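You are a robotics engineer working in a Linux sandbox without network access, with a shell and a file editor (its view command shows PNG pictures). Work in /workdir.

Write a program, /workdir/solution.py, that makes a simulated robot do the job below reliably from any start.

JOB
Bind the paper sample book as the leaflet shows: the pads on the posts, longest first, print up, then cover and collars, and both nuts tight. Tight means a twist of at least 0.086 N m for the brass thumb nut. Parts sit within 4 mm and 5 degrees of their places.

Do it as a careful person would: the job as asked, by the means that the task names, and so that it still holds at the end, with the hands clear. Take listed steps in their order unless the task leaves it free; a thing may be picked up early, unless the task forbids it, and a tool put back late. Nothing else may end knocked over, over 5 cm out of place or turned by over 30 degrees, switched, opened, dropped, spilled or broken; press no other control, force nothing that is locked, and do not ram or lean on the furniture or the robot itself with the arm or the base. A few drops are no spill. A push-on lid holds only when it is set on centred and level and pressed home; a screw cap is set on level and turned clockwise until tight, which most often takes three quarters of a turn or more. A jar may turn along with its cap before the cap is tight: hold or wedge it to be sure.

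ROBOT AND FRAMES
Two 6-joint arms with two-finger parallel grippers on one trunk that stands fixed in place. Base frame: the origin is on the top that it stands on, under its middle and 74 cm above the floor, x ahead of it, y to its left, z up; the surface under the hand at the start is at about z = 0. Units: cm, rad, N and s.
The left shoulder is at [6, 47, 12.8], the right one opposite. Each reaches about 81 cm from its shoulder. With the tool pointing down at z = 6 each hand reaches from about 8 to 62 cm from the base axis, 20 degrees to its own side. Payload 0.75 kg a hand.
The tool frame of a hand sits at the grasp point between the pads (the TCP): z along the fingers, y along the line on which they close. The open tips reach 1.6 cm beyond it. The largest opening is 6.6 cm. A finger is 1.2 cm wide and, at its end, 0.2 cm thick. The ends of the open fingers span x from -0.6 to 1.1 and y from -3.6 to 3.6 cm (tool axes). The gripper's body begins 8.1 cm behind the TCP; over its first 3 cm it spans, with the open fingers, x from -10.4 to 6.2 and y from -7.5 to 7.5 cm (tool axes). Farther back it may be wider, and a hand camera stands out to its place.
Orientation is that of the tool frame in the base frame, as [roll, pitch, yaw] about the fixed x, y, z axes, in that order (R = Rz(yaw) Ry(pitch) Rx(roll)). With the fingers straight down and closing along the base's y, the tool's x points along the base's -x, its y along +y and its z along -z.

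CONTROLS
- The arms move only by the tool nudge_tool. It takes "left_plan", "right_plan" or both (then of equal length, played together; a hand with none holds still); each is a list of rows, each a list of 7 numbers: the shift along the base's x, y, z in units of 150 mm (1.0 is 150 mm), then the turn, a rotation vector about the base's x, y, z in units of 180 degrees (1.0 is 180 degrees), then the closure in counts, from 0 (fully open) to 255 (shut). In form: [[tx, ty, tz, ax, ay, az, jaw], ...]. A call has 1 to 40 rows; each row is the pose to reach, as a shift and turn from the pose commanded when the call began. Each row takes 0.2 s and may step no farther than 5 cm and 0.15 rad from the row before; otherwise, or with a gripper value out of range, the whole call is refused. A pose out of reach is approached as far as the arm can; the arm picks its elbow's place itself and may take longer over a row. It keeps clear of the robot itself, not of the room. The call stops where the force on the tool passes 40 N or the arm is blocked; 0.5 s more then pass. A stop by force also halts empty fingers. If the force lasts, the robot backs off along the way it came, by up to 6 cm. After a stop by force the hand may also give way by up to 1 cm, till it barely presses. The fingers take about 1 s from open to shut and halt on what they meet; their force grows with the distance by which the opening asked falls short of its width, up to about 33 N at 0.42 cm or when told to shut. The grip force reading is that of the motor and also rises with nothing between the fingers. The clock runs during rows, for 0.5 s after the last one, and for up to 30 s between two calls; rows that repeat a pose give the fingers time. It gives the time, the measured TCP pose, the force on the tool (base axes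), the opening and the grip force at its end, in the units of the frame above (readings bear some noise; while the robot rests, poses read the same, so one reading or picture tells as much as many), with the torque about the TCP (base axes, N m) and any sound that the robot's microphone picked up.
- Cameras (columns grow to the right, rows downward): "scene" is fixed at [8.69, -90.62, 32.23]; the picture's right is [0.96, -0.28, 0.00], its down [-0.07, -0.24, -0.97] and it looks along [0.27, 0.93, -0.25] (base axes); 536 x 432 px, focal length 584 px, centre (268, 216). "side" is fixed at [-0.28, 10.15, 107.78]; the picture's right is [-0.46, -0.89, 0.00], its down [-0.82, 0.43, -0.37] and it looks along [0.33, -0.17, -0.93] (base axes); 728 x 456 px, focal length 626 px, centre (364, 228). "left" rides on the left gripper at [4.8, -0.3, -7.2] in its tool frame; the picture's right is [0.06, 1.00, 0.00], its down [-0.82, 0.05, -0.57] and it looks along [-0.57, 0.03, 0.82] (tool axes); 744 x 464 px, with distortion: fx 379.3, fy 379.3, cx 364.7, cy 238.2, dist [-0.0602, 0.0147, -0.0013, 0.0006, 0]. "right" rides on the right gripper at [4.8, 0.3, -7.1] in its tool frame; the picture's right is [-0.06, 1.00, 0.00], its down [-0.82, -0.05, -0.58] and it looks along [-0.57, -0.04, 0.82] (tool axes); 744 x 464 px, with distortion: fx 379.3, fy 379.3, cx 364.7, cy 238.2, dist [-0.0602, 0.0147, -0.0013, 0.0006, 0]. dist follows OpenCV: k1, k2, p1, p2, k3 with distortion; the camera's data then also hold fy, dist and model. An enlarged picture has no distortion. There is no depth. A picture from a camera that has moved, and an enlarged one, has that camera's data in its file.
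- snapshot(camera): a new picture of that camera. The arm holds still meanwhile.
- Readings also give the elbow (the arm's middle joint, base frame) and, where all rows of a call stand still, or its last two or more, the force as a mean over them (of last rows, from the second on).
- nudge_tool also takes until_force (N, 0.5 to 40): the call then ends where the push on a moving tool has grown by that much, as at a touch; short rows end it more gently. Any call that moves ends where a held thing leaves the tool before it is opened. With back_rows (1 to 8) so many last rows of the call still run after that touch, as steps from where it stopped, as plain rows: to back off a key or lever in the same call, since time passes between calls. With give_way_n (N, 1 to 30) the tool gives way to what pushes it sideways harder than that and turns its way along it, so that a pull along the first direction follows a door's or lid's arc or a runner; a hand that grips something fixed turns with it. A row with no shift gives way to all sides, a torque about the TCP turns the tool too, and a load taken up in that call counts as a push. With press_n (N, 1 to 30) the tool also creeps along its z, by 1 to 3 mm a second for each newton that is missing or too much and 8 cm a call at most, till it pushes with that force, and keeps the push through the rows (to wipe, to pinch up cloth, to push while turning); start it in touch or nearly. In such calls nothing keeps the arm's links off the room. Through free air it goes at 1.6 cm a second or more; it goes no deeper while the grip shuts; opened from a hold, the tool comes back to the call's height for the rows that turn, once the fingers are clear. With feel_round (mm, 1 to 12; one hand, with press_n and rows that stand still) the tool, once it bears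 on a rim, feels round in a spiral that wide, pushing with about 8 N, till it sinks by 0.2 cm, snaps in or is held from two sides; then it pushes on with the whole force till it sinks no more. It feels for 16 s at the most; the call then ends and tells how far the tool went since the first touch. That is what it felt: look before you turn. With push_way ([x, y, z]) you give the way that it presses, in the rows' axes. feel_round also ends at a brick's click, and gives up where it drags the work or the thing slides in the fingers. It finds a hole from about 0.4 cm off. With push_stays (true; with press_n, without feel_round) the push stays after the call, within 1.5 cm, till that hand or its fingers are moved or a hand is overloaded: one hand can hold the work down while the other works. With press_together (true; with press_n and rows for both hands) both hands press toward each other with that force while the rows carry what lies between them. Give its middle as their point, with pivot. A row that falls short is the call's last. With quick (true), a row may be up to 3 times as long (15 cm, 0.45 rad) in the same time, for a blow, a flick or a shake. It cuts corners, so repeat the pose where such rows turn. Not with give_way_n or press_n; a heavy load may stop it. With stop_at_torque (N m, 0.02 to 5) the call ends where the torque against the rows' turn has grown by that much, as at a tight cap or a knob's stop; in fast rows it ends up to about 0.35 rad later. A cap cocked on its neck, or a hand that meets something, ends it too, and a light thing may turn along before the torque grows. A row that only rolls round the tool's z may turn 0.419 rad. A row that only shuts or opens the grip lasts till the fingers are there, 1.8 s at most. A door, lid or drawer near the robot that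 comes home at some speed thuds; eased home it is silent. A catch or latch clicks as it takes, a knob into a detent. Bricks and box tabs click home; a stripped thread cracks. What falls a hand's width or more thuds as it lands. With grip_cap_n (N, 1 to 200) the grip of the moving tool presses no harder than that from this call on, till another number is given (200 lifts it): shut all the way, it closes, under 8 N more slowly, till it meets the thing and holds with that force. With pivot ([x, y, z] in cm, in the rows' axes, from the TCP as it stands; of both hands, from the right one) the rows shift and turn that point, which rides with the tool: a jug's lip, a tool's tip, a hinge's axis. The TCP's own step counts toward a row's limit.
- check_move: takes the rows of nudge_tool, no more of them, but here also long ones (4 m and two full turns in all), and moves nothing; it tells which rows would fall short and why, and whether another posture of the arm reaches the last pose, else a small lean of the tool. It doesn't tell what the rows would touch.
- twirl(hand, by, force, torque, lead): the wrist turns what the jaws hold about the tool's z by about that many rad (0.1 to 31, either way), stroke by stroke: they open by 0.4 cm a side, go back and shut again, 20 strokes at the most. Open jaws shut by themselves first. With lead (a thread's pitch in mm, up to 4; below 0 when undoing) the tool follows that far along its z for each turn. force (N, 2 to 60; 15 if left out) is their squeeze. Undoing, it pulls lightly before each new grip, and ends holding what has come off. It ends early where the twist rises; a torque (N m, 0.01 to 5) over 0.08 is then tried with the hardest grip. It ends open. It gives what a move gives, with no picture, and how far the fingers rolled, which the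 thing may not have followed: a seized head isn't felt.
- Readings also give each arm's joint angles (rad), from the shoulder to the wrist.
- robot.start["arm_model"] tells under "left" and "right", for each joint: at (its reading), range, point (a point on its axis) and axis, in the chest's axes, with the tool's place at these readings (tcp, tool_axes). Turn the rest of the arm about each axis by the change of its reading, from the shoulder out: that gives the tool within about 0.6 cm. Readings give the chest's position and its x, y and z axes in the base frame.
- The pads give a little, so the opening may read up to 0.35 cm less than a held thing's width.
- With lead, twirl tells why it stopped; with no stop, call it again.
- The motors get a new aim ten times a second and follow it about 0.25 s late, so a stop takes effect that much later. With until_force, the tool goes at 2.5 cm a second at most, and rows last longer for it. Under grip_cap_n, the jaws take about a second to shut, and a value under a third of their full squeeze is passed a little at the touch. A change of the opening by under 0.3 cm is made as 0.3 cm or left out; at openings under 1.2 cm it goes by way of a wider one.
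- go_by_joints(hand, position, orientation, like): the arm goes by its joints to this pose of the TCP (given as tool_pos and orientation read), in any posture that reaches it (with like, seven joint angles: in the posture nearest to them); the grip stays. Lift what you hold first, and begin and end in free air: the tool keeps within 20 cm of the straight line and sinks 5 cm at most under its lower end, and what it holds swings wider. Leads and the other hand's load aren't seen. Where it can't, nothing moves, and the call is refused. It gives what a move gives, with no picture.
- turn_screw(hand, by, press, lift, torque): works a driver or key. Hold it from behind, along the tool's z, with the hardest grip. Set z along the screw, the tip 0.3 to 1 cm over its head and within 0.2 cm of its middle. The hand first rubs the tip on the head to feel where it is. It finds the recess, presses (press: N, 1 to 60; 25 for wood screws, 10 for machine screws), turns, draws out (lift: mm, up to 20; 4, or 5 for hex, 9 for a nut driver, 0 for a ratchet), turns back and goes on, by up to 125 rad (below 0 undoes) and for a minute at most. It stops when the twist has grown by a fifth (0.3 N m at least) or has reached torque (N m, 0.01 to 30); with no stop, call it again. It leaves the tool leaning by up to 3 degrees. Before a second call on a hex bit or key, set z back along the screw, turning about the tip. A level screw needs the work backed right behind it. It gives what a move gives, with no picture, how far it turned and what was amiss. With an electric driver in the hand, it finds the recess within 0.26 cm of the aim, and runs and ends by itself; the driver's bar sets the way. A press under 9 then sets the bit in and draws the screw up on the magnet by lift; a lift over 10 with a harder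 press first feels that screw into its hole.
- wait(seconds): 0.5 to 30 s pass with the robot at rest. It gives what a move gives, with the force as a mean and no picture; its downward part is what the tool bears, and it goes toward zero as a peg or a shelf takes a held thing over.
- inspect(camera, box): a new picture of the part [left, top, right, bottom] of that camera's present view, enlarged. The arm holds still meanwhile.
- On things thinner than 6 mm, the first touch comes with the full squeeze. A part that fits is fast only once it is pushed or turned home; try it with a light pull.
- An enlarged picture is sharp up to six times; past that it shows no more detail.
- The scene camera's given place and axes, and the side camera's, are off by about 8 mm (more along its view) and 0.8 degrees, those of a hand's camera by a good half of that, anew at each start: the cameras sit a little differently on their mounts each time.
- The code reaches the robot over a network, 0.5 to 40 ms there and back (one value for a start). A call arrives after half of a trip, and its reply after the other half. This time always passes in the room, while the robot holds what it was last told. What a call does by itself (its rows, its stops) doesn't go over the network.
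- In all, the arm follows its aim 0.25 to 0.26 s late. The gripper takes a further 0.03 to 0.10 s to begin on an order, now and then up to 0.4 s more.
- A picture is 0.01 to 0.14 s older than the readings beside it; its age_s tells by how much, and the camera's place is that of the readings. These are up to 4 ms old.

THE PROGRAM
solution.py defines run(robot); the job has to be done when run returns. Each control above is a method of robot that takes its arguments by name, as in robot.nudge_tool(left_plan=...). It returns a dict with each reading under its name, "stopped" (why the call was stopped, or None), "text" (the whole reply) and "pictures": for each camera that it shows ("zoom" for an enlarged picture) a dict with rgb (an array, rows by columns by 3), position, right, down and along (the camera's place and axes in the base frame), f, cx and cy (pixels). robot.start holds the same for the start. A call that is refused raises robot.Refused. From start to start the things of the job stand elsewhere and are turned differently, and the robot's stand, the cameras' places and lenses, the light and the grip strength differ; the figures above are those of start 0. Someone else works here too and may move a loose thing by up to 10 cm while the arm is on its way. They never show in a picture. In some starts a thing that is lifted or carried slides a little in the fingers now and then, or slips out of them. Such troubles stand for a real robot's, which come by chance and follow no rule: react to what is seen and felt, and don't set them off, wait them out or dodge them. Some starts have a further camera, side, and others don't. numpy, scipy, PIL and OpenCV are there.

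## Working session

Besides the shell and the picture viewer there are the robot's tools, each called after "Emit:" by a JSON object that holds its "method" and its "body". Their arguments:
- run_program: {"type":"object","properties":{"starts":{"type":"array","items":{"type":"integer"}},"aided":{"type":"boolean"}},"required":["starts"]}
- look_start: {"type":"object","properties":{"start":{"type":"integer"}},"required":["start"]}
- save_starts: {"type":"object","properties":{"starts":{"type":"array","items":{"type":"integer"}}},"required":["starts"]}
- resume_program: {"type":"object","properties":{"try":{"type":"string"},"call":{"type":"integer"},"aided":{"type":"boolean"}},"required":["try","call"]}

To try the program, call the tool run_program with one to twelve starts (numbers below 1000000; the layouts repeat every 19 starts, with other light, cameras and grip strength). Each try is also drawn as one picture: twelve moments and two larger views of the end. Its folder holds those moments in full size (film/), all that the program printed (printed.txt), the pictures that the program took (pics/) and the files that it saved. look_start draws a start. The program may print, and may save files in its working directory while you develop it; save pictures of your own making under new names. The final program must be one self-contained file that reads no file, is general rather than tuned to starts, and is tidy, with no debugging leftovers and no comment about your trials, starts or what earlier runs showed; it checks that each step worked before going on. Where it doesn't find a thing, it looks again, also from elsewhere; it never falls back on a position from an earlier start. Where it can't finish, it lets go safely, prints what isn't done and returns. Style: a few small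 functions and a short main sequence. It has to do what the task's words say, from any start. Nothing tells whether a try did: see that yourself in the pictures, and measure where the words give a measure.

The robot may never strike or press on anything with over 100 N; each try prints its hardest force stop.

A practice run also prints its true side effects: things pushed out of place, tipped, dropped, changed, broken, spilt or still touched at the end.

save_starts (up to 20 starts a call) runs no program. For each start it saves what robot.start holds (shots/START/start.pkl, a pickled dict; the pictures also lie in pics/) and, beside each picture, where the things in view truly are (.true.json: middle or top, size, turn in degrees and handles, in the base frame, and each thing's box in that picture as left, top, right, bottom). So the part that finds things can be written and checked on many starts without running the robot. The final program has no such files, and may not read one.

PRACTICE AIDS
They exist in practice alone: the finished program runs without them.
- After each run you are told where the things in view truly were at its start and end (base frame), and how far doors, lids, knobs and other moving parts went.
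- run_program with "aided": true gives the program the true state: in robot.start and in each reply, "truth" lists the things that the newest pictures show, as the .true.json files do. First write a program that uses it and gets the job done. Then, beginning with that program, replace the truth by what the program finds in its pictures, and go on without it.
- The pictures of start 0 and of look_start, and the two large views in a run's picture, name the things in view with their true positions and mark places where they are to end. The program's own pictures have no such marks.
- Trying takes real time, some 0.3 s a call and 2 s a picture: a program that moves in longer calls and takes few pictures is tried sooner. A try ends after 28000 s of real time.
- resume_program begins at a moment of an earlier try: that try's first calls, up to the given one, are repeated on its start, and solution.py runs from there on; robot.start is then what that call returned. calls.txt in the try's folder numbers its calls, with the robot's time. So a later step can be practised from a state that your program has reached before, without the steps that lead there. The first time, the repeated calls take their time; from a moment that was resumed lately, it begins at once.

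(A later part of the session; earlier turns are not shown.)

Emit:
{"method": "run_program", "body": {"starts": [152,153,154,155,156,157,158,159,160,161,162,163]}}

```text
start 152: the program ran to its end; ended at 1369 s after 740 calls; force stops 0; side effects: none; picture: runs/040_start152/film.png
truly, at the start (base frame, cm): black sample pad middle [32.1, -36.9, 1.7], turned -86.0 degrees; purple sample pad middle [35.9, 43.1, 1.7], turned -106.0 degrees; blue sample pad middle [31.2, 26.6, 1.7], turned -106.0 degrees; teal sample pad middle [30.9, -19.7, 1.7], turned -86.0 degrees; green sample pad middle [33.5, 34.9, 1.7], turned -106.0 degrees; yellow sample pad middle [30.3, -11.2, 1.7], turned -86.0 degrees; orange sample pad middle [31.5, -28.3, 1.7], turned -86.0 degrees; red sample pad middle [28.8, 18.3, 1.7], turned -106.0 degrees; pink sample pad middle [46.6, 23.0, 1.7], turned -90.0 degrees; leather cover middle [46.7, 14.4, 1.7], turned -90.0 degrees; steel collar middle [46.6, -6.0, 0.3], turned -32.0 degrees; brass thumb nut middle [50.4, -6.5, 0.6], turned -52.0 degrees; brass thumb nut middle [41.0, -45.2, 0.6], turned -133.0 degrees; back board middle [31.3, 0.0, 4.4], turned -90.0 degrees; ribbed rest middle [46.6, 18.7, 0.7], turned -90.0 degrees; ribbed rest middle [31.2, -24.0, 0.7], turned -86.0 degrees
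truly, at the end (base frame, cm): black sample pad middle [31.7, 0.0, 1.3], turned -90.0 degrees; purple sample pad middle [32.5, 0.0, 1.9], turned -90.0 degrees; blue sample pad middle [33.2, 0.0, 2.5], turned -90.0 degrees; teal sample pad middle [34.0, 0.0, 3.1], turned -90.0 degrees; green sample pad middle [34.8, 0.0, 3.7], turned -90.0 degrees; yellow sample pad middle [35.5, 0.0, 4.3], turned -90.0 degrees; orange sample pad middle [36.2, 0.0, 4.9], turned -90.0 degrees; red sample pad middle [37.0, 0.0, 5.5], turned -90.0 degrees; pink sample pad middle [37.8, 0.0, 6.1], turned -90.0 degrees; leather cover middle [38.5, 0.0, 6.6], turned -91.0 degrees; steel collar middle [40.6, 1.8, 7.1], turned -102.0 degrees; brass thumb nut middle [40.5, 1.8, 8.0], turned -35.0 degrees; brass thumb nut middle [40.5, -1.8, 8.0], turned -159.0 degrees; ribbed rest middle [32.3, 30.7, 0.7], turned -106.0 degrees; ribbed rest middle [31.2, -24.0, 0.7], turned -86.0 degrees; peg board middle [47.0, -22.0, 0.7], turned -90.0 degrees
[567] nut: it is not where it was seen
[740] The book is bound.

start 153: the program ran to its end; ended at 1307 s after 729 calls; force stops 0; side effects: none; picture: runs/040_start153/film.png
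truly, at the start (base frame, cm): black sample pad middle [20.6, -28.1, 1.7], turned -97.0 degrees; purple sample pad middle [32.0, 50.0, 1.7], turned -90.0 degrees; blue sample pad middle [32.1, 32.8, 1.7], turned -90.0 degrees; teal sample pad middle [22.6, -11.1, 1.7], turned -97.0 degrees; green sample pad middle [32.0, 41.4, 1.7], turned -90.0 degrees; yellow sample pad middle [23.6, -2.5, 1.7], turned -97.0 degrees; orange sample pad middle [21.6, -19.6, 1.7], turned -97.0 degrees; red sample pad middle [32.2, 24.2, 1.7], turned -90.0 degrees; pink sample pad middle [48.6, 34.9, 1.7], turned -88.0 degrees; leather cover middle [48.9, 26.3, 1.7], turned -88.0 degrees; steel collar middle [33.7, 17.2, 0.3], turned -4.0 degrees; steel collar middle [34.2, -6.7, 0.3], turned -125.0 degrees; brass thumb nut middle [49.0, 13.4, 0.6], turned 18.0 degrees; brass thumb nut middle [43.5, -26.0, 0.6], turned 104.0 degrees; back board middle [31.3, 10.0, 4.4], turned -90.0 degrees; ribbed rest middle [22.1, -15.3, 0.7], turned -97.0 degrees
truly, at the end (base frame, cm): black sample pad middle [31.7, 10.0, 1.3], turned -90.0 degrees; purple sample pad middle [32.4, 10.0, 1.9], turned -90.0 degrees; blue sample pad middle [33.2, 10.0, 2.5], turned -90.0 degrees; teal sample pad middle [33.9, 10.0, 3.1], turned -91.0 degrees; green sample pad middle [34.7, 10.0, 3.7], turned -91.0 degrees; yellow sample pad middle [35.4, 10.1, 4.3], turned -91.0 degrees; orange sample pad middle [36.2, 10.1, 4.9], turned -92.0 degrees; red sample pad middle [36.9, 10.0, 5.5], turned -92.0 degrees; pink sample pad middle [37.7, 10.0, 6.1], turned -90.0 degrees; leather cover middle [38.4, 10.1, 6.6], turned -91.0 degrees; steel collar middle [40.5, 8.2, 7.2], turned 64.0 degrees; steel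 collar middle [40.5, 11.8, 7.2], turned -71.0 degrees; brass thumb nut middle [40.5, 8.2, 8.0], turned 27.0 degrees; brass thumb nut middle [40.5, 11.8, 8.0], turned 145.0 degrees; ribbed rest middle [32.1, 37.1, 0.7], turned -90.0 degrees; ribbed rest middle [48.8, 30.6, 0.7], turned -88.0 degrees
[729] The book is bound.

start 154: the program ran to its end; ended at 1560 s after 849 calls; force stops 0; side effects: none; picture: runs/040_start154/film.png
truly, at the start (base frame, cm): black sample pad middle [25.1, -32.0, 1.7], turned -109.0 degrees; purple sample pad middle [34.6, 53.7, 1.7], turned -97.0 degrees; blue sample pad middle [32.4, 36.6, 1.7], turned -97.0 degrees; teal sample pad middle [30.6, -15.7, 1.7], turned -109.0 degrees; green sample pad middle [33.5, 45.2, 1.7], turned -97.0 degrees; yellow sample pad middle [33.3, -7.5, 1.7], turned -109.0 degrees; orange sample pad middle [27.9, -23.9, 1.7], turned -109.0 degrees; red sample pad middle [31.3, 28.1, 1.7], turned -97.0 degrees; pink sample pad middle [47.7, 34.2, 1.7], turned -92.0 degrees; leather cover middle [47.4, 25.7, 1.7], turned -92.0 degrees; steel collar middle [20.1, 3.0, 0.3], turned -12.0 degrees; steel collar middle [43.0, 0.6, 0.3], turned -57.0 degrees; brass thumb nut middle [44.9, -21.1, 0.7], turned 88.0 degrees; brass thumb nut middle [29.7, 0.6, 0.6], turned -164.0 degrees; back board middle [31.3, 10.0, 4.4], turned -90.0 degrees; ribbed rest middle [29.2, -19.8, 0.7], turned -109.0 degrees
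truly, at the end (base frame, cm): black sample pad middle [31.7, 10.0, 1.3], turned -90.0 degrees; purple sample pad middle [32.4, 10.1, 1.9], turned -90.0 degrees; blue sample pad middle [33.1, 10.1, 2.5], turned -90.0 degrees; teal sample pad middle [33.9, 10.0, 3.1], turned -90.0 degrees; green sample pad middle [34.6, 10.0, 3.7], turned -90.0 degrees; yellow sample pad middle [35.4, 10.0, 4.3], turned -90.0 degrees; orange sample pad middle [36.1, 10.0, 4.9], turned -90.0 degrees; red sample pad middle [36.9, 10.0, 5.5], turned -90.0 degrees; pink sample pad middle [37.7, 10.0, 6.1], turned -90.0 degrees; leather cover middle [38.4, 10.1, 6.6], turned -91.0 degrees; steel collar middle [40.5, 11.8, 7.2], turned 62.0 degrees; steel collar middle [40.4, 8.2, 7.1], turned -72.0 degrees; brass thumb nut middle [40.5, 8.2, 8.0], turned 114.0 degrees; brass thumb nut middle [40.5, 11.8, 8.0], turned -145.0 degrees; ribbed rest middle [32.9, 40.9, 0.7], turned -97.0 degrees; ribbed rest middle [29.3, -19.7, 0.7], turned -109.0 degrees
[849] The book is bound.

start 155: the program ran to its end; ended at 1342 s after 738 calls; force stops 0; side effects: none; picture: runs/040_start155/film.png
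truly, at the start (base frame, cm): black sample pad middle [23.2, -26.9, 1.7], turned -87.0 degrees; purple sample pad middle [35.5, 52.9, 1.7], turned -108.0 degrees; blue sample pad middle [30.1, 36.5, 1.7], turned -108.0 degrees; teal sample pad middle [22.3, -9.7, 1.7], turned -87.0 degrees; green sample pad middle [32.8, 44.7, 1.7], turned -108.0 degrees; yellow sample pad middle [21.9, -1.1, 1.7], turned -87.0 degrees; orange sample pad middle [22.7, -18.3, 1.7], turned -87.0 degrees; red sample pad middle [27.5, 28.3, 1.7], turned -108.0 degrees; pink sample pad middle [49.1, 32.5, 1.7], turned -98.0 degrees; leather cover middle [47.9, 24.0, 1.7], turned -98.0 degrees; steel collar middle [22.2, 19.7, 0.3], turned 120.0 degrees; steel collar middle [39.2, -30.7, 0.3], turned 83.0 degrees; brass thumb nut middle [39.3, -8.9, 0.6], turned 8.0 degrees; brass thumb nut middle [47.4, 5.6, 0.6], turned -34.0 degrees; back board middle [31.3, 10.0, 4.4], turned -90.0 degrees; ribbed rest middle [22.5, -14.0, 0.7], turned -87.0 degrees
truly, at the end (base frame, cm): black sample pad middle [31.7, 10.0, 1.3], turned -90.0 degrees; purple sample pad middle [32.4, 10.0, 1.9], turned -90.0 degrees; blue sample pad middle [33.2, 10.0, 2.5], turned -90.0 degrees; teal sample pad middle [33.9, 10.0, 3.1], turned -90.0 degrees; green sample pad middle [34.7, 10.0, 3.7], turned -90.0 degrees; yellow sample pad middle [35.5, 9.9, 4.3], turned -89.0 degrees; orange sample pad middle [36.2, 9.9, 4.9], turned -89.0 degrees; red sample pad middle [37.0, 10.0, 5.5], turned -89.0 degrees; pink sample pad middle [37.7, 10.0, 6.1], turned -89.0 degrees; leather cover middle [38.5, 10.1, 6.6], turned -92.0 degrees; steel collar middle [40.5, 11.8, 7.2], turned 152.0 degrees; steel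 collar middle [40.5, 8.2, 7.1], turned 112.0 degrees; brass thumb nut middle [40.5, 11.8, 8.0], turned -33.0 degrees; brass thumb nut middle [40.5, 8.2, 8.0], turned -34.0 degrees; ribbed rest middle [31.5, 40.6, 0.7], turned -108.0 degrees; ribbed rest middle [48.5, 28.2, 0.7], turned -98.0 degrees
[738] The book is bound.

start 156: the program ran to its end; ended at 1404 s after 777 calls; force stops 0; side effects: none; picture: runs/040_start156/film.png
truly, at the start (base frame, cm): black sample pad middle [30.4, -48.9, 1.7], turned -93.0 degrees; purple sample pad middle [24.5, 30.8, 1.7], turned -81.0 degrees; blue sample pad middle [27.3, 13.8, 1.7], turned -81.0 degrees; teal sample pad middle [31.3, -31.7, 1.7], turned -93.0 degrees; green sample pad middle [25.9, 22.3, 1.7], turned -81.0 degrees; yellow sample pad middle [31.7, -23.1, 1.7], turned -93.0 degrees; orange sample pad middle [30.8, -40.3, 1.7], turned -93.0 degrees; red sample pad middle [28.7, 5.4, 1.7], turned -81.0 degrees; pink sample pad middle [47.5, 22.4, 1.7], turned -126.0 degrees; leather cover middle [42.4, 15.5, 1.7], turned -126.0 degrees; steel collar middle [50.5, -53.9, 0.3], turned -6.0 degrees; steel collar middle [43.7, -1.2, 0.3], turned -132.0 degrees; brass thumb nut middle [21.2, -22.5, 0.6], turned 53.0 degrees; brass thumb nut middle [40.5, -38.4, 0.6], turned -167.0 degrees; ribbed rest middle [31.1, -36.0, 0.7], turned -93.0 degrees; peg board middle [47.0, -32.0, 0.7], turned -90.0 degrees
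truly, at the end (base frame, cm): black sample pad middle [31.7, -10.0, 1.3], turned -90.0 degrees; purple sample pad middle [32.5, -10.1, 1.9], turned -90.0 degrees; blue sample pad middle [33.3, -10.0, 2.5], turned -90.0 degrees; teal sample pad middle [34.0, -10.0, 3.1], turned -90.0 degrees; green sample pad middle [34.8, -10.0, 3.7], turned -90.0 degrees; yellow sample pad middle [35.5, -10.0, 4.3], turned -90.0 degrees; orange sample pad middle [36.3, -10.1, 4.9], turned -90.0 degrees; red sample pad middle [37.0, -10.1, 5.5], turned -90.0 degrees; pink sample pad middle [37.8, -10.0, 6.1], turned -90.0 degrees; leather cover middle [38.5, -10.0, 6.6], turned -91.0 degrees; steel collar middle [40.6, -11.8, 7.1], turned -10.0 degrees; steel collar middle [40.5, -8.2, 7.1], turned -140.0 degrees; brass thumb nut middle [40.5, -8.2, 8.0], turned -59.0 degrees; brass thumb nut middle [40.5, -11.8, 8.0], turned 119.0 degrees; ribbed rest middle [31.2, -35.8, 0.7], turned -93.0 degrees; peg board middle [47.0, -32.0, 0.7], turned -90.0 degrees
[777] The book is bound.

start 157: the program ran to its end; ended at 1537 s after 853 calls; force stops 0; side effects: none; picture: runs/040_start157/film.png
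truly, at the start (base frame, cm): black sample pad middle [27.6, -28.5, 1.7], turned -79.0 degrees; purple sample pad middle [28.6, 52.0, 1.7], turned -91.0 degrees; blue sample pad middle [28.2, 34.8, 1.7], turned -91.0 degrees; teal sample pad middle [24.3, -11.6, 1.7], turned -79.0 degrees; green sample pad middle [28.4, 43.4, 1.7], turned -91.0 degrees; yellow sample pad middle [22.7, -3.2, 1.7], turned -79.0 degrees; orange sample pad middle [25.9, -20.1, 1.7], turned -79.0 degrees; red sample pad middle [27.9, 26.2, 1.7], turned -91.0 degrees; pink sample pad middle [45.5, 31.4, 1.7], turned -100.0 degrees; leather cover middle [44.0, 23.0, 1.7], turned -100.0 degrees; steel collar middle [54.8, -16.3, 0.3], turned 153.0 degrees; steel collar middle [45.9, -35.0, 0.3], turned -146.0 degrees; brass thumb nut middle [48.7, 13.7, 0.6], turned -32.0 degrees; brass thumb nut middle [50.8, -23.9, 0.6], turned 81.0 degrees; back board middle [31.3, 10.0, 4.4], turned -90.0 degrees; ribbed rest middle [25.1, -15.9, 0.7], turned -79.0 degrees
truly, at the end (base frame, cm): black sample pad middle [31.7, 10.0, 1.3], turned -90.0 degrees; purple sample pad middle [32.5, 9.9, 1.9], turned -90.0 degrees; blue sample pad middle [33.2, 10.0, 2.5], turned -90.0 degrees; teal sample pad middle [34.0, 10.1, 3.1], turned -91.0 degrees; green sample pad middle [34.7, 10.1, 3.7], turned -91.0 degrees; yellow sample pad middle [35.4, 10.1, 4.3], turned -91.0 degrees; orange sample pad middle [36.2, 10.1, 4.9], turned -91.0 degrees; red sample pad middle [37.0, 10.1, 5.5], turned -91.0 degrees; pink sample pad middle [37.7, 10.1, 6.1], turned -91.0 degrees; leather cover middle [38.4, 10.0, 6.6], turned -91.0 degrees; steel collar middle [40.5, 11.8, 7.2], turned -163.0 degrees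; steel collar middle [40.5, 8.2, 7.1], turned -132.0 degrees; brass thumb nut middle [40.5, 8.2, 8.0], turned -153.0 degrees; brass thumb nut middle [40.5, 11.8, 8.0], turned 119.0 degrees; ribbed rest middle [28.3, 39.1, 0.7], turned -91.0 degrees; ribbed rest middle [44.8, 27.2, 0.7], turned -100.0 degrees
[103] purple pad: stopped in row 6 (left hand): the held thing left the tool; the
[853] The book is bound.

start 158: the program ran to its end; ended at 1560 s after 849 calls; force stops 0; side effects: none; picture: runs/040_start158/film.png
truly, at the start (base frame, cm): black sample pad middle [29.2, -27.1, 1.7], turned -65.0 degrees; purple sample pad middle [28.5, 50.5, 1.7], turned -97.0 degrees; blue sample pad middle [26.5, 33.4, 1.7], turned -97.0 degrees; teal sample pad middle [21.9, -11.5, 1.7], turned -65.0 degrees; green sample pad middle [27.5, 41.9, 1.7], turned -97.0 degrees; yellow sample pad middle [18.3, -3.7, 1.7], turned -65.0 degrees; orange sample pad middle [25.5, -19.3, 1.7], turned -65.0 degrees; red sample pad middle [25.4, 24.9, 1.7], turned -97.0 degrees; pink sample pad middle [44.9, 27.9, 1.7], turned -57.0 degrees; leather cover middle [49.6, 20.7, 1.7], turned -57.0 degrees; steel collar middle [38.6, -10.6, 0.3], turned 171.0 degrees; steel collar middle [38.6, -0.1, 0.3], turned 6.0 degrees; brass thumb nut middle [48.7, 7.9, 0.6], turned -162.0 degrees; brass thumb nut middle [49.1, -10.1, 1.4], turned -40.0 degrees; back board middle [31.3, 10.0, 4.4], turned -90.0 degrees; ribbed rest middle [23.7, -15.4, 0.7], turned -65.0 degrees
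truly, at the end (base frame, cm): black sample pad middle [31.7, 10.0, 1.3], turned -90.0 degrees; purple sample pad middle [32.4, 10.0, 1.9], turned -90.0 degrees; blue sample pad middle [33.2, 10.0, 2.5], turned -90.0 degrees; teal sample pad middle [34.0, 9.9, 3.1], turned -89.0 degrees; green sample pad middle [34.7, 9.9, 3.7], turned -89.0 degrees; yellow sample pad middle [35.5, 10.0, 4.3], turned -90.0 degrees; orange sample pad middle [36.2, 10.0, 4.9], turned -90.0 degrees; red sample pad middle [37.0, 10.0, 5.5], turned -90.0 degrees; pink sample pad middle [37.7, 10.0, 6.1], turned -91.0 degrees; leather cover middle [38.4, 10.1, 6.6], turned -91.0 degrees; steel collar middle [40.5, 8.2, 7.1], turned -136.0 degrees; steel collar middle [40.5, 11.8, 7.2], turned 31.0 degrees; brass thumb nut middle [40.5, 11.8, 8.0], turned 156.0 degrees; brass thumb nut middle [40.5, 8.2, 8.0], turned 7.0 degrees; ribbed rest middle [27.0, 37.7, 0.7], turned -97.0 degrees; ribbed rest middle [23.7, -15.4, 0.7], turned -65.0 degrees
[63] black pad: it is not where it was seen
[95] black pad: it is nowhere to be seen
[702] nut: it is not where it was seen
[706] nut: it is not where it was seen
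[849] The book is bound.

start 159: the program ran to its end; ended at 1577 s after 842 calls; force stops 0; side effects: none; picture: runs/040_start159/film.png
truly, at the start (base frame, cm): black sample pad middle [28.2, -51.5, 1.7], turned -98.0 degrees; purple sample pad middle [15.2, 29.8, 1.7], turned -76.0 degrees; blue sample pad middle [19.2, 13.1, 1.7], turned -76.0 degrees; teal sample pad middle [30.5, -34.5, 1.7], turned -98.0 degrees; green sample pad middle [17.2, 21.5, 1.7], turned -76.0 degrees; yellow sample pad middle [31.7, -26.0, 1.7], turned -98.0 degrees; orange sample pad middle [29.4, -43.0, 1.7], turned -98.0 degrees; red sample pad middle [21.2, 4.8, 1.7], turned -76.0 degrees; pink sample pad middle [44.9, 16.8, 1.7], turned -107.0 degrees; leather cover middle [42.3, 8.6, 1.7], turned -107.0 degrees; steel collar middle [21.1, -25.4, 0.3], turned -178.0 degrees; steel collar middle [52.8, -28.6, 0.3], turned 144.0 degrees; brass thumb nut middle [41.3, -26.2, 0.6], turned -142.0 degrees; brass thumb nut middle [51.8, -23.4, 0.6], turned -60.0 degrees; ribbed rest middle [29.9, -38.8, 0.7], turned -98.0 degrees; reply card pack middle [67.0, 35.0, 4.5], turned -83.0 degrees
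truly, at the end (base frame, cm): black sample pad middle [31.7, -10.0, 1.3], turned -90.0 degrees; purple sample pad middle [32.4, -10.0, 1.9], turned -90.0 degrees; blue sample pad middle [33.2, -10.0, 2.5], turned -90.0 degrees; teal sample pad middle [33.9, -10.0, 3.1], turned -90.0 degrees; green sample pad middle [34.7, -10.0, 3.7], turned -90.0 degrees; yellow sample pad middle [35.5, -10.1, 4.3], turned -89.0 degrees; orange sample pad middle [36.2, -10.1, 4.9], turned -89.0 degrees; red sample pad middle [37.0, -10.1, 5.5], turned -89.0 degrees; pink sample pad middle [37.7, -10.0, 6.1], turned -91.0 degrees; leather cover middle [38.5, -10.0, 6.6], turned -91.0 degrees; steel collar middle [40.6, -11.8, 7.1], turned 154.0 degrees; steel collar middle [40.6, -8.2, 7.1], turned 170.0 degrees; brass thumb nut middle [40.5, -11.8, 8.0], turned 169.0 degrees; brass thumb nut middle [40.5, -8.2, 8.0], turned 62.0 degrees; ribbed rest middle [30.0, -38.7, 0.7], turned -98.0 degrees; peg board middle [47.0, -32.0, 0.7], turned -90.0 degrees
[137] blue pad: it is not where it was seen
[842] The book is bound.

start 160: the program ran to its end; ended at 1608 s after 910 calls; force stops 0; side effects: none; picture: runs/040_start160/film.png
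truly, at the start (base frame, cm): black sample pad middle [26.2, -52.3, 1.7], turned -103.0 degrees; purple sample pad middle [27.2, 29.2, 1.7], turned -89.0 degrees; blue sample pad middle [27.5, 12.0, 1.7], turned -89.0 degrees; teal sample pad middle [30.0, -35.5, 1.7], turned -103.0 degrees; green sample pad middle [27.3, 20.6, 1.7], turned -89.0 degrees; yellow sample pad middle [31.9, -27.1, 1.7], turned -103.0 degrees; orange sample pad middle [28.1, -43.9, 1.7], turned -103.0 degrees; red sample pad middle [27.6, 3.4, 1.7], turned -89.0 degrees; pink sample pad middle [47.4, 16.0, 1.7], turned -114.0 degrees; leather cover middle [43.9, 8.1, 1.7], turned -114.0 degrees; steel collar middle [55.2, -40.3, 0.3], turned 179.0 degrees; steel collar middle [35.0, -2.2, 0.3], turned -100.0 degrees; brass thumb nut middle [40.9, -37.3, 0.6], turned 61.0 degrees; brass thumb nut middle [40.2, -18.0, 0.6], turned -42.0 degrees; ribbed rest middle [29.1, -39.7, 0.7], turned -103.0 degrees; peg board middle [47.0, -32.0, 0.7], turned -90.0 degrees
truly, at the end (base frame, cm): black sample pad middle [31.6, -10.0, 1.3], turned -90.0 degrees; purple sample pad middle [32.4, -10.0, 1.9], turned -90.0 degrees; blue sample pad middle [33.1, -10.1, 2.5], turned -90.0 degrees; teal sample pad middle [33.9, -10.1, 3.1], turned -90.0 degrees; green sample pad middle [34.7, -10.1, 3.7], turned -89.0 degrees; yellow sample pad middle [35.4, -10.1, 4.3], turned -89.0 degrees; orange sample pad middle [36.2, -10.1, 4.9], turned -89.0 degrees; red sample pad middle [36.9, -10.1, 5.5], turned -89.0 degrees; pink sample pad middle [37.7, -10.1, 6.1], turned -90.0 degrees; leather cover middle [38.4, -10.0, 6.6], turned -92.0 degrees; steel collar middle [40.5, -11.8, 7.2], turned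 174.0 degrees; steel collar middle [40.5, -8.2, 7.1], turned 178.0 degrees; brass thumb nut middle [40.5, -11.8, 8.0], turned 28.0 degrees; brass thumb nut middle [40.5, -8.2, 8.0], turned 171.0 degrees; ribbed rest middle [29.2, -39.6, 0.7], turned -103.0 degrees; peg board middle [47.0, -32.0, 0.7], turned -90.0 degrees
[628] nut: stopped in row 39 (right hand): the held thing left the tool; the comm
[800] nut: stopped in row 15 (right hand): the held thing left the tool; the comm
[858] nut: stopped in row 10 (right hand): the held thing left the tool; the comm
[910] The book is bound.

start 161: the program ran to its end; ended at 1582 s after 862 calls; force stops 0; side effects: none; picture: runs/040_start161/film.png
truly, at the start (base frame, cm): black sample pad middle [24.9, -29.6, 1.7], turned -97.0 degrees; purple sample pad middle [24.8, 48.0, 1.7], turned -88.0 degrees; blue sample pad middle [25.5, 30.8, 1.7], turned -88.0 degrees; teal sample pad middle [26.9, -12.6, 1.7], turned -97.0 degrees; green sample pad middle [25.2, 39.4, 1.7], turned -88.0 degrees; yellow sample pad middle [27.9, -4.0, 1.7], turned -97.0 degrees; orange sample pad middle [25.9, -21.1, 1.7], turned -97.0 degrees; red sample pad middle [25.9, 22.2, 1.7], turned -88.0 degrees; pink sample pad middle [45.9, 35.6, 1.7], turned -102.0 degrees; leather cover middle [44.2, 27.1, 1.7], turned -102.0 degrees; steel collar middle [38.1, -31.3, 0.3], turned 58.0 degrees; steel collar middle [48.5, 7.7, 0.3], turned -34.0 degrees; brass thumb nut middle [43.0, -25.5, 0.6], turned -162.0 degrees; brass thumb nut middle [32.9, 3.3, 0.6], turned 54.0 degrees; back board middle [31.3, 10.0, 4.4], turned -90.0 degrees; ribbed rest middle [26.4, -16.8, 0.7], turned -97.0 degrees
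truly, at the end (base frame, cm): black sample pad middle [31.7, 10.0, 1.3], turned -90.0 degrees; purple sample pad middle [32.5, 9.9, 1.9], turned -90.0 degrees; blue sample pad middle [33.2, 10.0, 2.5], turned -90.0 degrees; teal sample pad middle [33.9, 10.0, 3.1], turned -90.0 degrees; green sample pad middle [34.7, 10.0, 3.7], turned -90.0 degrees; yellow sample pad middle [35.5, 9.9, 4.3], turned -90.0 degrees; orange sample pad middle [36.2, 10.0, 4.9], turned -90.0 degrees; red sample pad middle [37.0, 10.0, 5.5], turned -90.0 degrees; pink sample pad middle [37.7, 10.1, 6.1], turned -91.0 degrees; leather cover middle [38.5, 10.1, 6.6], turned -91.0 degrees; steel collar middle [40.5, 8.2, 7.1], turned 119.0 degrees; steel collar middle [40.5, 11.8, 7.2], turned 21.0 degrees; brass thumb nut middle [40.5, 8.2, 8.0], turned -110.0 degrees; brass thumb nut middle [40.5, 11.8, 8.0], turned -84.0 degrees; ribbed rest middle [25.4, 35.1, 0.7], turned -88.0 degrees; ribbed rest middle [45.0, 31.4, 0.7], turned -102.0 degrees
[275] orange pad: stopped in row 6 (right hand): the held thing left the tool; th
[862] The book is bound.

start 162: the program ran to its end; ended at 1389 s after 752 calls; force stops 0; side effects: none; picture: runs/040_start162/film.png
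truly, at the start (base frame, cm): black sample pad middle [29.7, -47.5, 1.7], turned -92.0 degrees; purple sample pad middle [25.6, 38.4, 1.7], turned -85.0 degrees; blue sample pad middle [27.1, 21.3, 1.7], turned -85.0 degrees; teal sample pad middle [30.3, -30.3, 1.7], turned -92.0 degrees; green sample pad middle [26.3, 29.8, 1.7], turned -85.0 degrees; yellow sample pad middle [30.6, -21.7, 1.7], turned -92.0 degrees; orange sample pad middle [30.0, -38.9, 1.7], turned -92.0 degrees; red sample pad middle [27.8, 12.7, 1.7], turned -85.0 degrees; pink sample pad middle [47.5, 23.7, 1.7], turned -106.0 degrees; leather cover middle [45.2, 15.4, 1.7], turned -106.0 degrees; steel collar middle [48.2, -1.9, 0.3], turned 160.0 degrees; steel collar middle [38.5, 8.2, 0.3], turned -104.0 degrees; brass thumb nut middle [50.4, -10.3, 0.6], turned -175.0 degrees; brass thumb nut middle [23.7, -12.4, 0.6], turned -66.0 degrees; ribbed rest middle [26.7, 25.5, 0.7], turned -85.0 degrees; reply card pack middle [67.0, 40.0, 4.5], turned -83.0 degrees
truly, at the end (base frame, cm): black sample pad middle [31.6, -5.0, 1.3], turned -90.0 degrees; purple sample pad middle [32.4, -5.0, 1.9], turned -90.0 degrees; blue sample pad middle [33.1, -5.0, 2.5], turned -90.0 degrees; teal sample pad middle [34.0, -5.0, 3.1], turned -90.0 degrees; green sample pad middle [34.6, -5.0, 3.7], turned -90.0 degrees; yellow sample pad middle [35.4, -5.1, 4.3], turned -90.0 degrees; orange sample pad middle [36.2, -5.1, 4.9], turned -90.0 degrees; red sample pad middle [36.9, -5.0, 5.5], turned -91.0 degrees; pink sample pad middle [37.7, -5.0, 6.1], turned -91.0 degrees; leather cover middle [38.4, -5.0, 6.6], turned -91.0 degrees; steel collar middle [40.5, -3.2, 7.1], turned -143.0 degrees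; steel collar middle [40.5, -6.8, 7.2], turned -162.0 degrees; brass thumb nut middle [40.5, -3.2, 8.0], turned 177.0 degrees; brass thumb nut middle [40.5, -6.8, 8.0], turned 169.0 degrees; ribbed rest middle [30.2, -34.5, 0.7], turned -92.0 degrees; ribbed rest middle [26.7, 25.5, 0.7], turned -85.0 degrees
[424] collar: it is not where it was seen
[752] The book is bound.

start 163: the program ran to its end; ended at 1488 s after 844 calls; force stops 0; side effects: none; picture: runs/040_start163/film.png
truly, at the start (base frame, cm): black sample pad middle [26.8, -29.0, 1.7], turned -104.0 degrees; purple sample pad middle [28.7, 50.6, 1.7], turned -86.0 degrees; blue sample pad middle [30.0, 33.4, 1.7], turned -86.0 degrees; teal sample pad middle [31.1, -12.3, 1.7], turned -104.0 degrees; green sample pad middle [29.3, 42.0, 1.7], turned -86.0 degrees; yellow sample pad middle [33.2, -4.0, 1.7], turned -104.0 degrees; orange sample pad middle [28.9, -20.6, 1.7], turned -104.0 degrees; red sample pad middle [30.7, 24.9, 1.7], turned -86.0 degrees; pink sample pad middle [46.9, 32.3, 1.7], turned -74.0 degrees; leather cover middle [49.2, 24.1, 1.7], turned -74.0 degrees; steel collar middle [46.4, -30.0, 0.3], turned -79.0 degrees; steel collar middle [51.9, -17.5, 0.3], turned 12.0 degrees; brass thumb nut middle [41.8, -23.5, 0.6], turned -178.0 degrees; brass thumb nut middle [47.5, 5.5, 0.6], turned -68.0 degrees; back board middle [31.3, 10.0, 4.4], turned -90.0 degrees; ribbed rest middle [30.0, -16.5, 0.7], turned -104.0 degrees
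truly, at the end (base frame, cm): black sample pad middle [31.6, 10.0, 1.3], turned -90.0 degrees; purple sample pad middle [32.4, 10.0, 1.9], turned -90.0 degrees; blue sample pad middle [33.2, 10.1, 2.5], turned -91.0 degrees; teal sample pad middle [33.9, 10.1, 3.1], turned -91.0 degrees; green sample pad middle [34.7, 10.0, 3.7], turned -90.0 degrees; yellow sample pad middle [35.4, 10.0, 4.3], turned -90.0 degrees; orange sample pad middle [36.2, 9.9, 4.9], turned -88.0 degrees; red sample pad middle [36.9, 10.0, 5.5], turned -89.0 degrees; pink sample pad middle [37.6, 10.0, 6.1], turned -90.0 degrees; leather cover middle [38.4, 10.0, 6.6], turned -91.0 degrees; steel collar middle [40.4, 8.2, 7.1], turned -50.0 degrees; steel collar middle [40.4, 11.8, 7.2], turned 104.0 degrees; brass thumb nut middle [40.5, 11.8, 8.0], turned -125.0 degrees; brass thumb nut middle [40.5, 8.2, 8.0], turned -134.0 degrees; ribbed rest middle [29.7, 37.7, 0.7], turned -86.0 degrees; ribbed rest middle [48.0, 28.2, 0.7], turned -74.0 degrees
[844] The book is bound.
```

```bash
cd /workdir && grep -n -B14 -A12 "PRINT nut" runs/040_start160/trace.txt | cut -c1-220 | head -150
```

```text
253-[611]   grip 255 1.44 [ 40.58 -11.42   9.74]
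254-[612]   roll -2.68 [ 40.58 -11.33   9.79] [1.0, 1.4, 0.2] [-0.01, 0.07, 0.01] 
255-[614]   fit ok 0.72 [-1.2 -2.  -0.7] [-0.  0.  0.] at [ 40.54 -11.67   8.46]
256-[615]   roll 2.69 [ 40.63 -11.37   9.85] [3.3, 3.2, 0.8] [-0.14, 0.13, -0.06] 
257-[616]   grip 255 1.4 [ 40.66 -11.36   9.83]
258-[617]   roll -2.68 [ 40.62 -11.3    9.84] [3.9, 3.8, -0.3] [-0.17, 0.11, 0.0] 
259-[619]   fit ok 0.72 [-0.9 -2.  -0.7] [-0.  0.  0.] at [ 40.57 -11.68   8.39]
260-[620]   roll 2.69 [ 40.58 -11.34   9.83] [1.7, 1.2, 0.9] [-0.08, 0.07, -0.04] 
261-[621]   grip 255 1.42 [ 40.58 -11.38   9.83]
262-[622]   roll -2.68 [ 40.56 -11.38   9.79] [1.6, 2.9, 0.0] [-0.17, 0.04, 0.05] 
263-[624]   fit ok 0.72 [-1.1 -1.6 -0.6] [-0.  0. -0.] at [ 40.55 -11.64   8.34]
264-[625]   roll 2.69 [ 40.57 -11.37   9.78] [1.9, 1.2, -1.1] [0.0, -0.09, 0.0] 
265-[626]   grip 255 1.44 [ 40.57 -11.38   9.77]
266-[628]   roll -2.58 [ 40.61 -11.1    9.8 ] [1.9, 3.1, 1.9] [-0.14, 0.1, -0.05] 
267:[628] PRINT nut: stopped in row 39 (right hand): the held thing left the tool; the commanded pose is now the measured one
268-[632]   fit ok 0.97 [-0.8 -0.  -3.4] [-0. -0.  0.] at [ 40.58 -11.48   8.26]
269-[634]   roll 2.69 [ 40.73 -11.5   11.29] [-0.4, 0.7, 1.4] [-0.13, 0.17, -0.01] 
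270-[635]   hover [ 0.8  0.9 12.1] [ 1.  -1.2  0.3]
271-[636]   settle [-0.3  0.2 11.9] [ 0.8 -0.8 -0.5]
272-[638]   sink 0.06 [ 40.65 -11.52   9.63] [-0.3, -1.2, 1.7]
273-[640]   grip 255 1.44 [ 40.68 -11.45   9.61]
274-[642]   roll 1.8 [ 40.72 -11.52   9.62] [0.4, 0.6, 1.9] [-0.18, 0.16, 0.0] STOP
275-[648]   twist 0.123 q5 1.60
276-[650]   fit ok 0.93 [-3.  -0.3  0. ] [ 0. -0.  0.] at [ 40.36 -11.51   8.27]
277-[651]   roll 2.7 [ 40.72 -11.5    9.59] [0.6, 1.0, 0.7] [-0.15, 0.08, -0.02] 
278-[652]   grip 255 1.4 [ 40.7  -11.47   9.59]
279-[654]   roll 2.64 [ 40.71 -11.45   9.58] [3.2, 4.0, 5.3] [-0.2, 0.16, 0.04] STOP
--
340-[772]   fit ok 0.92 [-1.3 -2.5 -0.6] [-0. -0. -0.] at [40.63 -8.1   8.31]
341-[773]   roll 2.7 [40.7  -7.98  9.75] [-3.7, -4.0, -1.1] [0.06, -0.04, -0.02] 
342-[774]   grip 255 1.44 [40.65 -7.92  9.77]
343-[776]   roll -1.85 [40.63 -7.88  9.69] [3.6, 4.7, 0.6] [-0.21, 0.14, 0.0] STOP
344-[782]   twist 0.114 q5 -2.05
345-[784]   fit ok 0.95 [-0.5 -2.1 -0.4] [-0.  0.  0.] at [40.71 -8.06  8.26]
346-[785]   roll 2.69 [40.65 -7.89  9.63] [-0.8, -0.6, -1.0] [-0.06, -0.05, -0.01] 
347-[786]   grip 255 1.44 [40.66 -7.86  9.62]
348-[788]   roll 2.28 [40.69 -7.86  9.62] [3.6, 4.0, 5.9] [-0.21, 0.18, -0.03] STOP
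349-[794]   twist 0.111 q5 2.08
350-[796]   fit ok 0.95 [-3.2 -1.7 -0.3] [-0.  0. -0.] at [40.44 -8.02  8.23]
351-[797]   roll 2.7 [40.67 -7.9   9.57] [-1.6, -2.8, -1.4] [-0.06, 0.07, -0.02] 
352-[798]   grip 255 1.44 [40.67 -7.87  9.56]
353-[800]   roll 0.71 [40.82 -8.04  9.63] [3.4, 3.7, 4.5] [-0.08, 0.16, 0.02] 
354:[800] PRINT nut: stopped in row 15 (right hand): the held thing left the tool; the commanded pose is now the measured one
355-[804]   fit ok 0.92 [-2.   0.4 -3.6] [-0. -0.  0.] at [40.56 -7.81  8.24]
356-[806]   roll 2.69 [40.83 -7.91 11.18] [-5.2, -4.4, -2.0] [0.08, -0.02, -0.01] 
357-[807]   hover [-0.1  0.3 12.7] [ 0.8 -1.  -0. ]
358-[810]   settle [ 0.3  0.1 13.3] [ 0.8 -1.  -0. ]
359-[812]   sink -0.03 [40.71 -7.9   9.51] [-2.9, -2.4, 0.7]
360-[814]   grip 255 1.4 [40.72 -7.82  9.4 ]
361-[816]   roll 1.97 [41.14 -8.1   9.42] [2.4, 4.8, 1.7] [-0.3, 0.13, -0.01] STOP
362-[822]   twist 0.098 q5 1.77
363-[824]   fit ok 0.98 [-3.9 -0.6  0. ] [ 0.  0. -0.] at [40.37 -7.91  8.24]
364-[825]   roll 2.69 [41.23 -8.08  9.45] [3.6, 4.5, 1.7] [-0.16, 0.16, -0.04] 
365-[826]   hover [ 0.6 -0.5 12.3] [ 0.9 -0.9  0.1]
366-[828]   settle [ 0.2 -0.3 12.5] [ 0.9 -0.8 -0. ]
367-[830]   sink 0.14 [40.7  -7.97  9.68] [-2.2, -3.6, 0.4]
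368-[832]   grip 255 1.4 [40.66 -7.89  9.65]
369-[834]   roll 2.6 [40.68 -7.86  9.64] [1.9, 4.0, 1.3] [-0.24, 0.11, 0.05] STOP
370-[840]   twist 0.136 q5 2.40
371-[842]   fit ok 0.72 [-3.8 -2.2 -0.7] [ 0. -0.  0.] at [40.38 -8.07  8.17]
372-[843]   roll 2.69 [40.65 -7.84  9.65] [-0.7, -1.9, 0.7] [-0.07, 0.0, 0.01] 
373-[844]   grip 255 1.4 [40.7  -7.82  9.63]
374-[846]   roll 2.5 [40.76 -7.83  9.62] [3.0, 4.3, 1.8] [-0.2, 0.16, 0.02] STOP
375-[852]   twist 0.086 q5 2.29
376-[854]   fit ok 0.98 [-3.9 -2.2 -0. ] [ 0. -0.  0.] at [40.37 -8.06  8.17]
377-[855]   roll 2.69 [40.9  -7.9   9.67] [-0.2, -0.4, -0.2] [0.06, -0.01, -0.04] 
378-[856]   grip 255 1.38 [40.87 -7.75  9.66]
379-[858]   roll 1.44 [41.55 -8.4   9.68] [3.4, 4.5, 3.7] [-0.19, 0.13, -0.01] 
380:[858] PRINT nut: stopped in row 10 (right hand): the held thing left the tool; the commanded pose is now the measured one
381-[862]   fit ok 0.93 [-2.1  0.5 -3.7] [-0. -0.  0.] at [40.55 -7.8   8.23]
382-[864]   roll 2.69 [40.87 -7.88 11.21] [-5.3, -6.0, -1.0] [0.08, -0.05, 0.0] 
383-[865]   hover [ 0.5  0.3 12.8] [ 1.  -1.   0.1]
384-[870]   settle [ 0.1  0.2 13.3] [ 1.  -0.9 -0.1]
385-[872]   sink 0.06 [40.65 -8.01  9.59] [-3.2, -3.4, 0.7]
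386-[874]   grip 255 1.4 [40.63 -7.92  9.54]
387-[876]   roll 2.54 [40.62 -7.85  9.48] [3.9, 4.1, 4.6] [-0.19, 0.17, 0.02] STOP
388-[882]   twist 0.145 q5 2.34
389-[884]   fit ok 0.75 [-4.1 -2.2 -0.5] [ 0. -0.  0.] at [40.35 -8.06  8.17]
390-[885]   roll 2.69 [40.67 -7.9   9.47] [1.3, -0.4, 1.2] [-0.09, 0.1, -0.02] 
391-[886]   grip 255 1.4 [40.66 -7.85  9.47]
392-[888]   roll 2.47 [40.7  -7.85  9.46] [3.1, 4.8, 4.8] [-0.19, 0.13, 0.01] STOP
```

View /workdir/runs/040_start152/film.png

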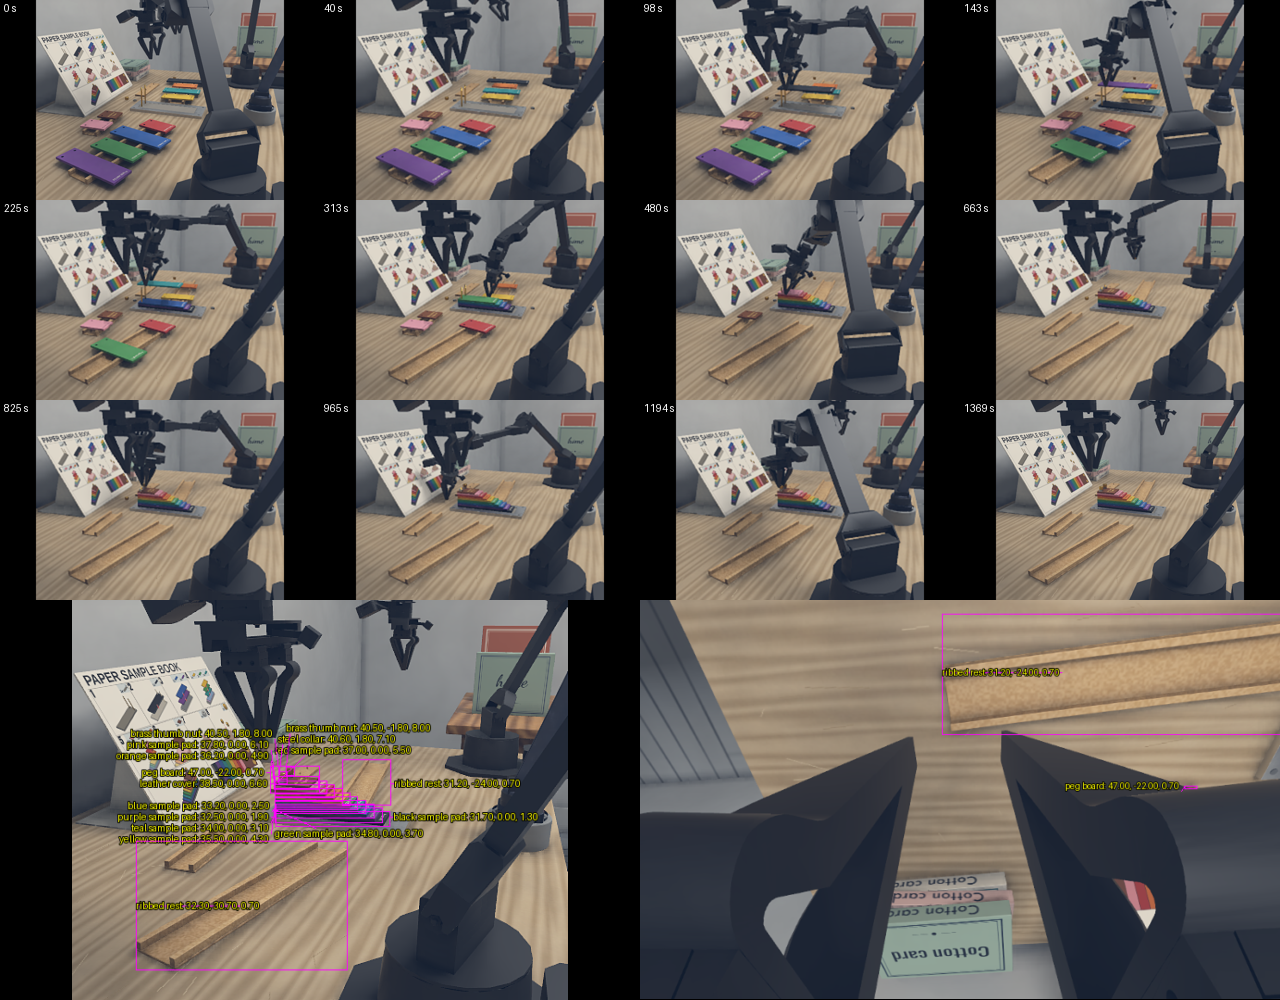

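```bash
cd /workdir && head -40 runs/040_start158/trace.txt | cut -c1-220; grep -n -B6 -A8 "PRINT nut" runs/040_start158/trace.txt | cut -c1-220
```

```text
[34] PLAN black pad right from [ 37.3 -23.3   2. ] 25.0 tilt 0.0 to [14.   6.   0.6] -60.0 False
[37]   fit ok 1.00 [ 0.2 -0.2  0.8] [0.4 0.1 0.3] at [ 37.34 -23.33   2.08]
[39]   fit ok 1.00 [0.9 0.6 0.1] [-0.3  0.3  0. ] at [ 37.43 -23.28   2.08]
[42]   press [-0.  -0.2 -0.1] [ 0. -0.  0.] [0.6, 0.6, 2.2]
[43]   grip 255 5.49 [ 35.62 -24.15   3.01]
[45]   held ok 1.00 [-0.3 -0.3 -0.5] [-0.1  0.2  0.1] at [ 37.44 -23.29   6.07]
[54]   press [-0.7  1.5  1.5] [ 0.4 -0.1  0. ] [-0.5, -4.5, 5.8]
[56] PLAN black pad left from [14.   6.   0.6] -60.0 tilt 0.0 to [40.7 10.   1.6] -0.0 True
[61]   fit ok 0.96 [-0.1  4.3 -0.9] [ 0.2 -0.3 -0.1] at [13.99  6.43  0.51]
[63]   fit BAD 0.08 [-8.6 -9.  -0.7] [0.2 0.5 4.1] at [13.13  5.53  0.44]
[63] PRINT black pad: it is not where it was seen
[63] STATE 63
[95] SEARCH black pad False
[95] PRINT black pad: it is nowhere to be seen
[95] STATE 95
[125] SEARCH black pad (array([5.9, 5.5, 0.8]), np.float64(-56.0), np.float64(2.0))
[125] PLAN black pad left from [5.9 5.5 0.8] -56.0 tilt 0.0 to [12.  12.   0.6] -90.0 False
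[128]   fit ok 0.95 [ 0.7  0.  -3.5] [ 0.   1.2 -0. ] at [5.98 5.46 0.46]
[135]   press [-0.4 -0.3  1.6] [-0.1  0.1  0.2] [-0.2, 1.4, 22.8]
[136]   grip 255 5.5 [-3.52 19.92  1.5 ]
[138]   held BAD 0.19 [-10.5  -9.2  -0.3] [-0.  -0.1 -0.1] at [5.08 4.76 4.12]
[144]   press [-0.2 -0.8  0.7] [ 0.2 -0.1 -0. ] [0.6, 0.2, 3.8]
[146] PLAN black pad left from [12.  12.   0.6] -90.0 tilt 0.0 to [40.7 10.   1.6] -0.0 True
[150]   fit ok 0.96 [-0.6 -1.9 -0.7] [ 0.5 -0.4 -0.3] at [11.94 11.81  0.53]
[152]   fit ok 1.00 [0.3 0.  0.2] [-0.2 -0.1  0.1] at [11.96 11.81  0.55]
[155]   press [0.2 0.6 1.2] [-0.2 -0.  -0.1] [0.6, -0.3, 12.3]
[156]   grip 255 5.49 [11.99 13.85  1.62]
[158]   held ok 0.89 [-0.   0.6  0.2] [ 0.   0.  -0.4] at [11.98 11.97  4.36]
[160]   posts BAD 0.79 [0.8 1.4 1.3] [-0.   0.   0.2] at [40.79 10.16  1.13]
[160]   held ok 0.98 [-0.1  0.   0.1] [ 0.  -0.6  0. ] at [36.87 10.06  9.94]
[162]   posts ok 0.98 [0.6 1.4 1.4] [-0.   0.   0.1] at [40.77 10.16  1.14]
[162]   held ok 0.95 [-0. -0.  0.] [0.  0.1 0. ] at [36.79 11.54  9.77]
[163]   hover [ 0.3  2.  13.9] [-0.9 -0.7  0. ]
[165]   sink 0.02 [39.   10.21 10.72] [-3.5, 3.4, -0.7]
[167]   settle [0.1 0.2 0.7] [-0.3  0.6 -0. ]
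[169]   sink 0.12 [38.83 10.18  9.42] [-2.3, 2.3, 0.8]
[170]   held ok 0.96 [ 0.1  0.1 -0. ] [-0.2  0.3  0.1] at [40.79 10.23  8.29]
[172]   press [0.  0.2 0.2] [ 0.2  0.1 -0.1] [1.3, -1.1, 2.0]
[177]   fit ok 0.83 [-1.1  0.1  0. ] [ 0.5 -0.4 -0.3] at [40.67 10.17  1.75]
[177] PLAN purple pad left from [36.8 49.5  2. ] -7.0 tilt 0.0 to [40.7 10.   2.2] -0.0 True
277-[687]   roll 2.68 [40.71 11.85  9.73] [-0.4, -1.1, 0.7] [0.13, 0.06, -0.06] 
278-[688]   grip 255 1.4 [40.72 11.82  9.73]
279-[690]   roll 2.41 [40.69 11.83  9.73] [2.6, -2.0, 4.9] [0.2, 0.1, 0.06] STOP
280-[696]   twist 0.138 q5 2.21
281-[698] STATE 698
282-[702]   examine none
283:[702] PRINT nut: it is not where it was seen
284-[702] STATE 702
285-[706]   examine none
286:[706] PRINT nut: it is not where it was seen
287-[706] STATE 706
288-[711]   examine0 ok 1.00 [ 0.6 -0.9  7.3] [-0. -0.  0.] at [49.06 -9.84  1.33]
289-[711] PLAN nut right from [49.1 -9.8  1.3] -15.0 tilt 0.0 to [32.   0.   0.6] 30.0 False
290-[715]   fit ok 1.00 [ 2.7 -2.7  1.4] [ 0.  0. -0.] at [ 49.33 -10.11   1.46]
291-[717]   fit ok 0.95 [ 0.2 -0.   0.3] [-0.  0. -0.] at [ 49.35 -10.12   1.49]
292-[723]   press [ 0.1  0.5 -0.7] [-0.   0.1 -0.2] [2.0, 2.2, 3.1]
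293-[724]   grip 255 1.36 [ 49.36 -10.1    2.53]
294-[726]   held ok 0.96 [-0.1 -0.1  1.2] [-0.1 -0.1 -0. ] at [ 49.27 -10.08   5.7 ]
```

```bash
cd /workdir && cat dev/devlog.py dev/calls.py; ls runs/040_start160 | head -20; grep -h twist runs/040_*/trace.txt | awk '{print $3}' | sort -n | awk '{a[NR]=$1} END{print NR, a[1], a[2], a[3], a[4], a[5], a[int(NR/4)], a[int(NR/2)], a[int(3*NR/4)], a[NR]}'
```

```text
import pickle, time
class Log:
    """dev wrapper: records calls and replies"""
    def __init__(s, robot):
        s._r=robot; s.log=[]; s.Refused=robot.Refused; s.start=robot.start; s.n=0
        s.log.append(dict(n=0,name='start',args={},rep=s._slim(robot.start)))
    def _slim(s,q):
        d={k:v for k,v in q.items() if k!='pictures'}
        d['pictures']={c:{k:v for k,v in p.items() if k!='rgb'} for c,p in q.get('pictures',{}).items()}
        return d
    def __getattr__(s,name):
        f=getattr(s._r,name)
        def g(**kw):
            s.n+=1
            q=f(**kw)
            s.log.append(dict(n=s.n,name=name,args=kw,rep=s._slim(q)))
            return q
        return g
    def note(s,tag,**kw):
        s.log.append(dict(n=s.n,name='note',tag=tag,args=kw,rep={}))
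    def save(s):
        pickle.dump(s.log,open('log.pkl','wb'))
import pickle,sys,numpy as np
run,side,a,b=sys.argv[1],sys.argv[2],int(sys.argv[3]),int(sys.argv[4])
for e in pickle.load(open(run+'/log.pkl','rb')):
    r=e['rep']
    if a<=e['n']<=b and e['name']!='note':
        p=e['args'].get(side+'_plan')
        s='' if p is None else '%2d rows %s'%(len(p),(np.array(p[-1][:6])*[15,15,15,180,180,180]).round(1))
        print(e['n'],e['name'][:5],s,r.get(side+'_tool_pos'),r.get(side+'_wrist_force'),r.get(side+'_opening'),np.round(r.get(side+'_joint angles',[]),2) if len(sys.argv)>5 else '',(r.get('stopped') or '')[:50])
calls.txt
d0037_blackpad_fit.jpg
d0039_blackpad_fit.jpg
d0045_blackpad_held.jpg
d0048_blackpad_held.jpg
d0048_post_posts.jpg
d0056_blackpad_held.jpg
d0063_blackpad_fit.jpg
d0067_purplepad_fit.jpg
d0069_purplepad_fit.jpg
d0075_purplepad_held.jpg
d0090_purplepad_fit.jpg
d0092_purplepad_fit.jpg
d0100_purplepad_held.jpg
d0102_post_posts.jpg
d0102_purplepad_held.jpg
d0111_purplepad_held.jpg
d0118_purplepad_fit.jpg
d0122_bluepad_fit.jpg
d0124_bluepad_fit.jpg
83 0.06 0.06 0.061 0.086 0.091 0.116 0.129 0.143 0.192
```

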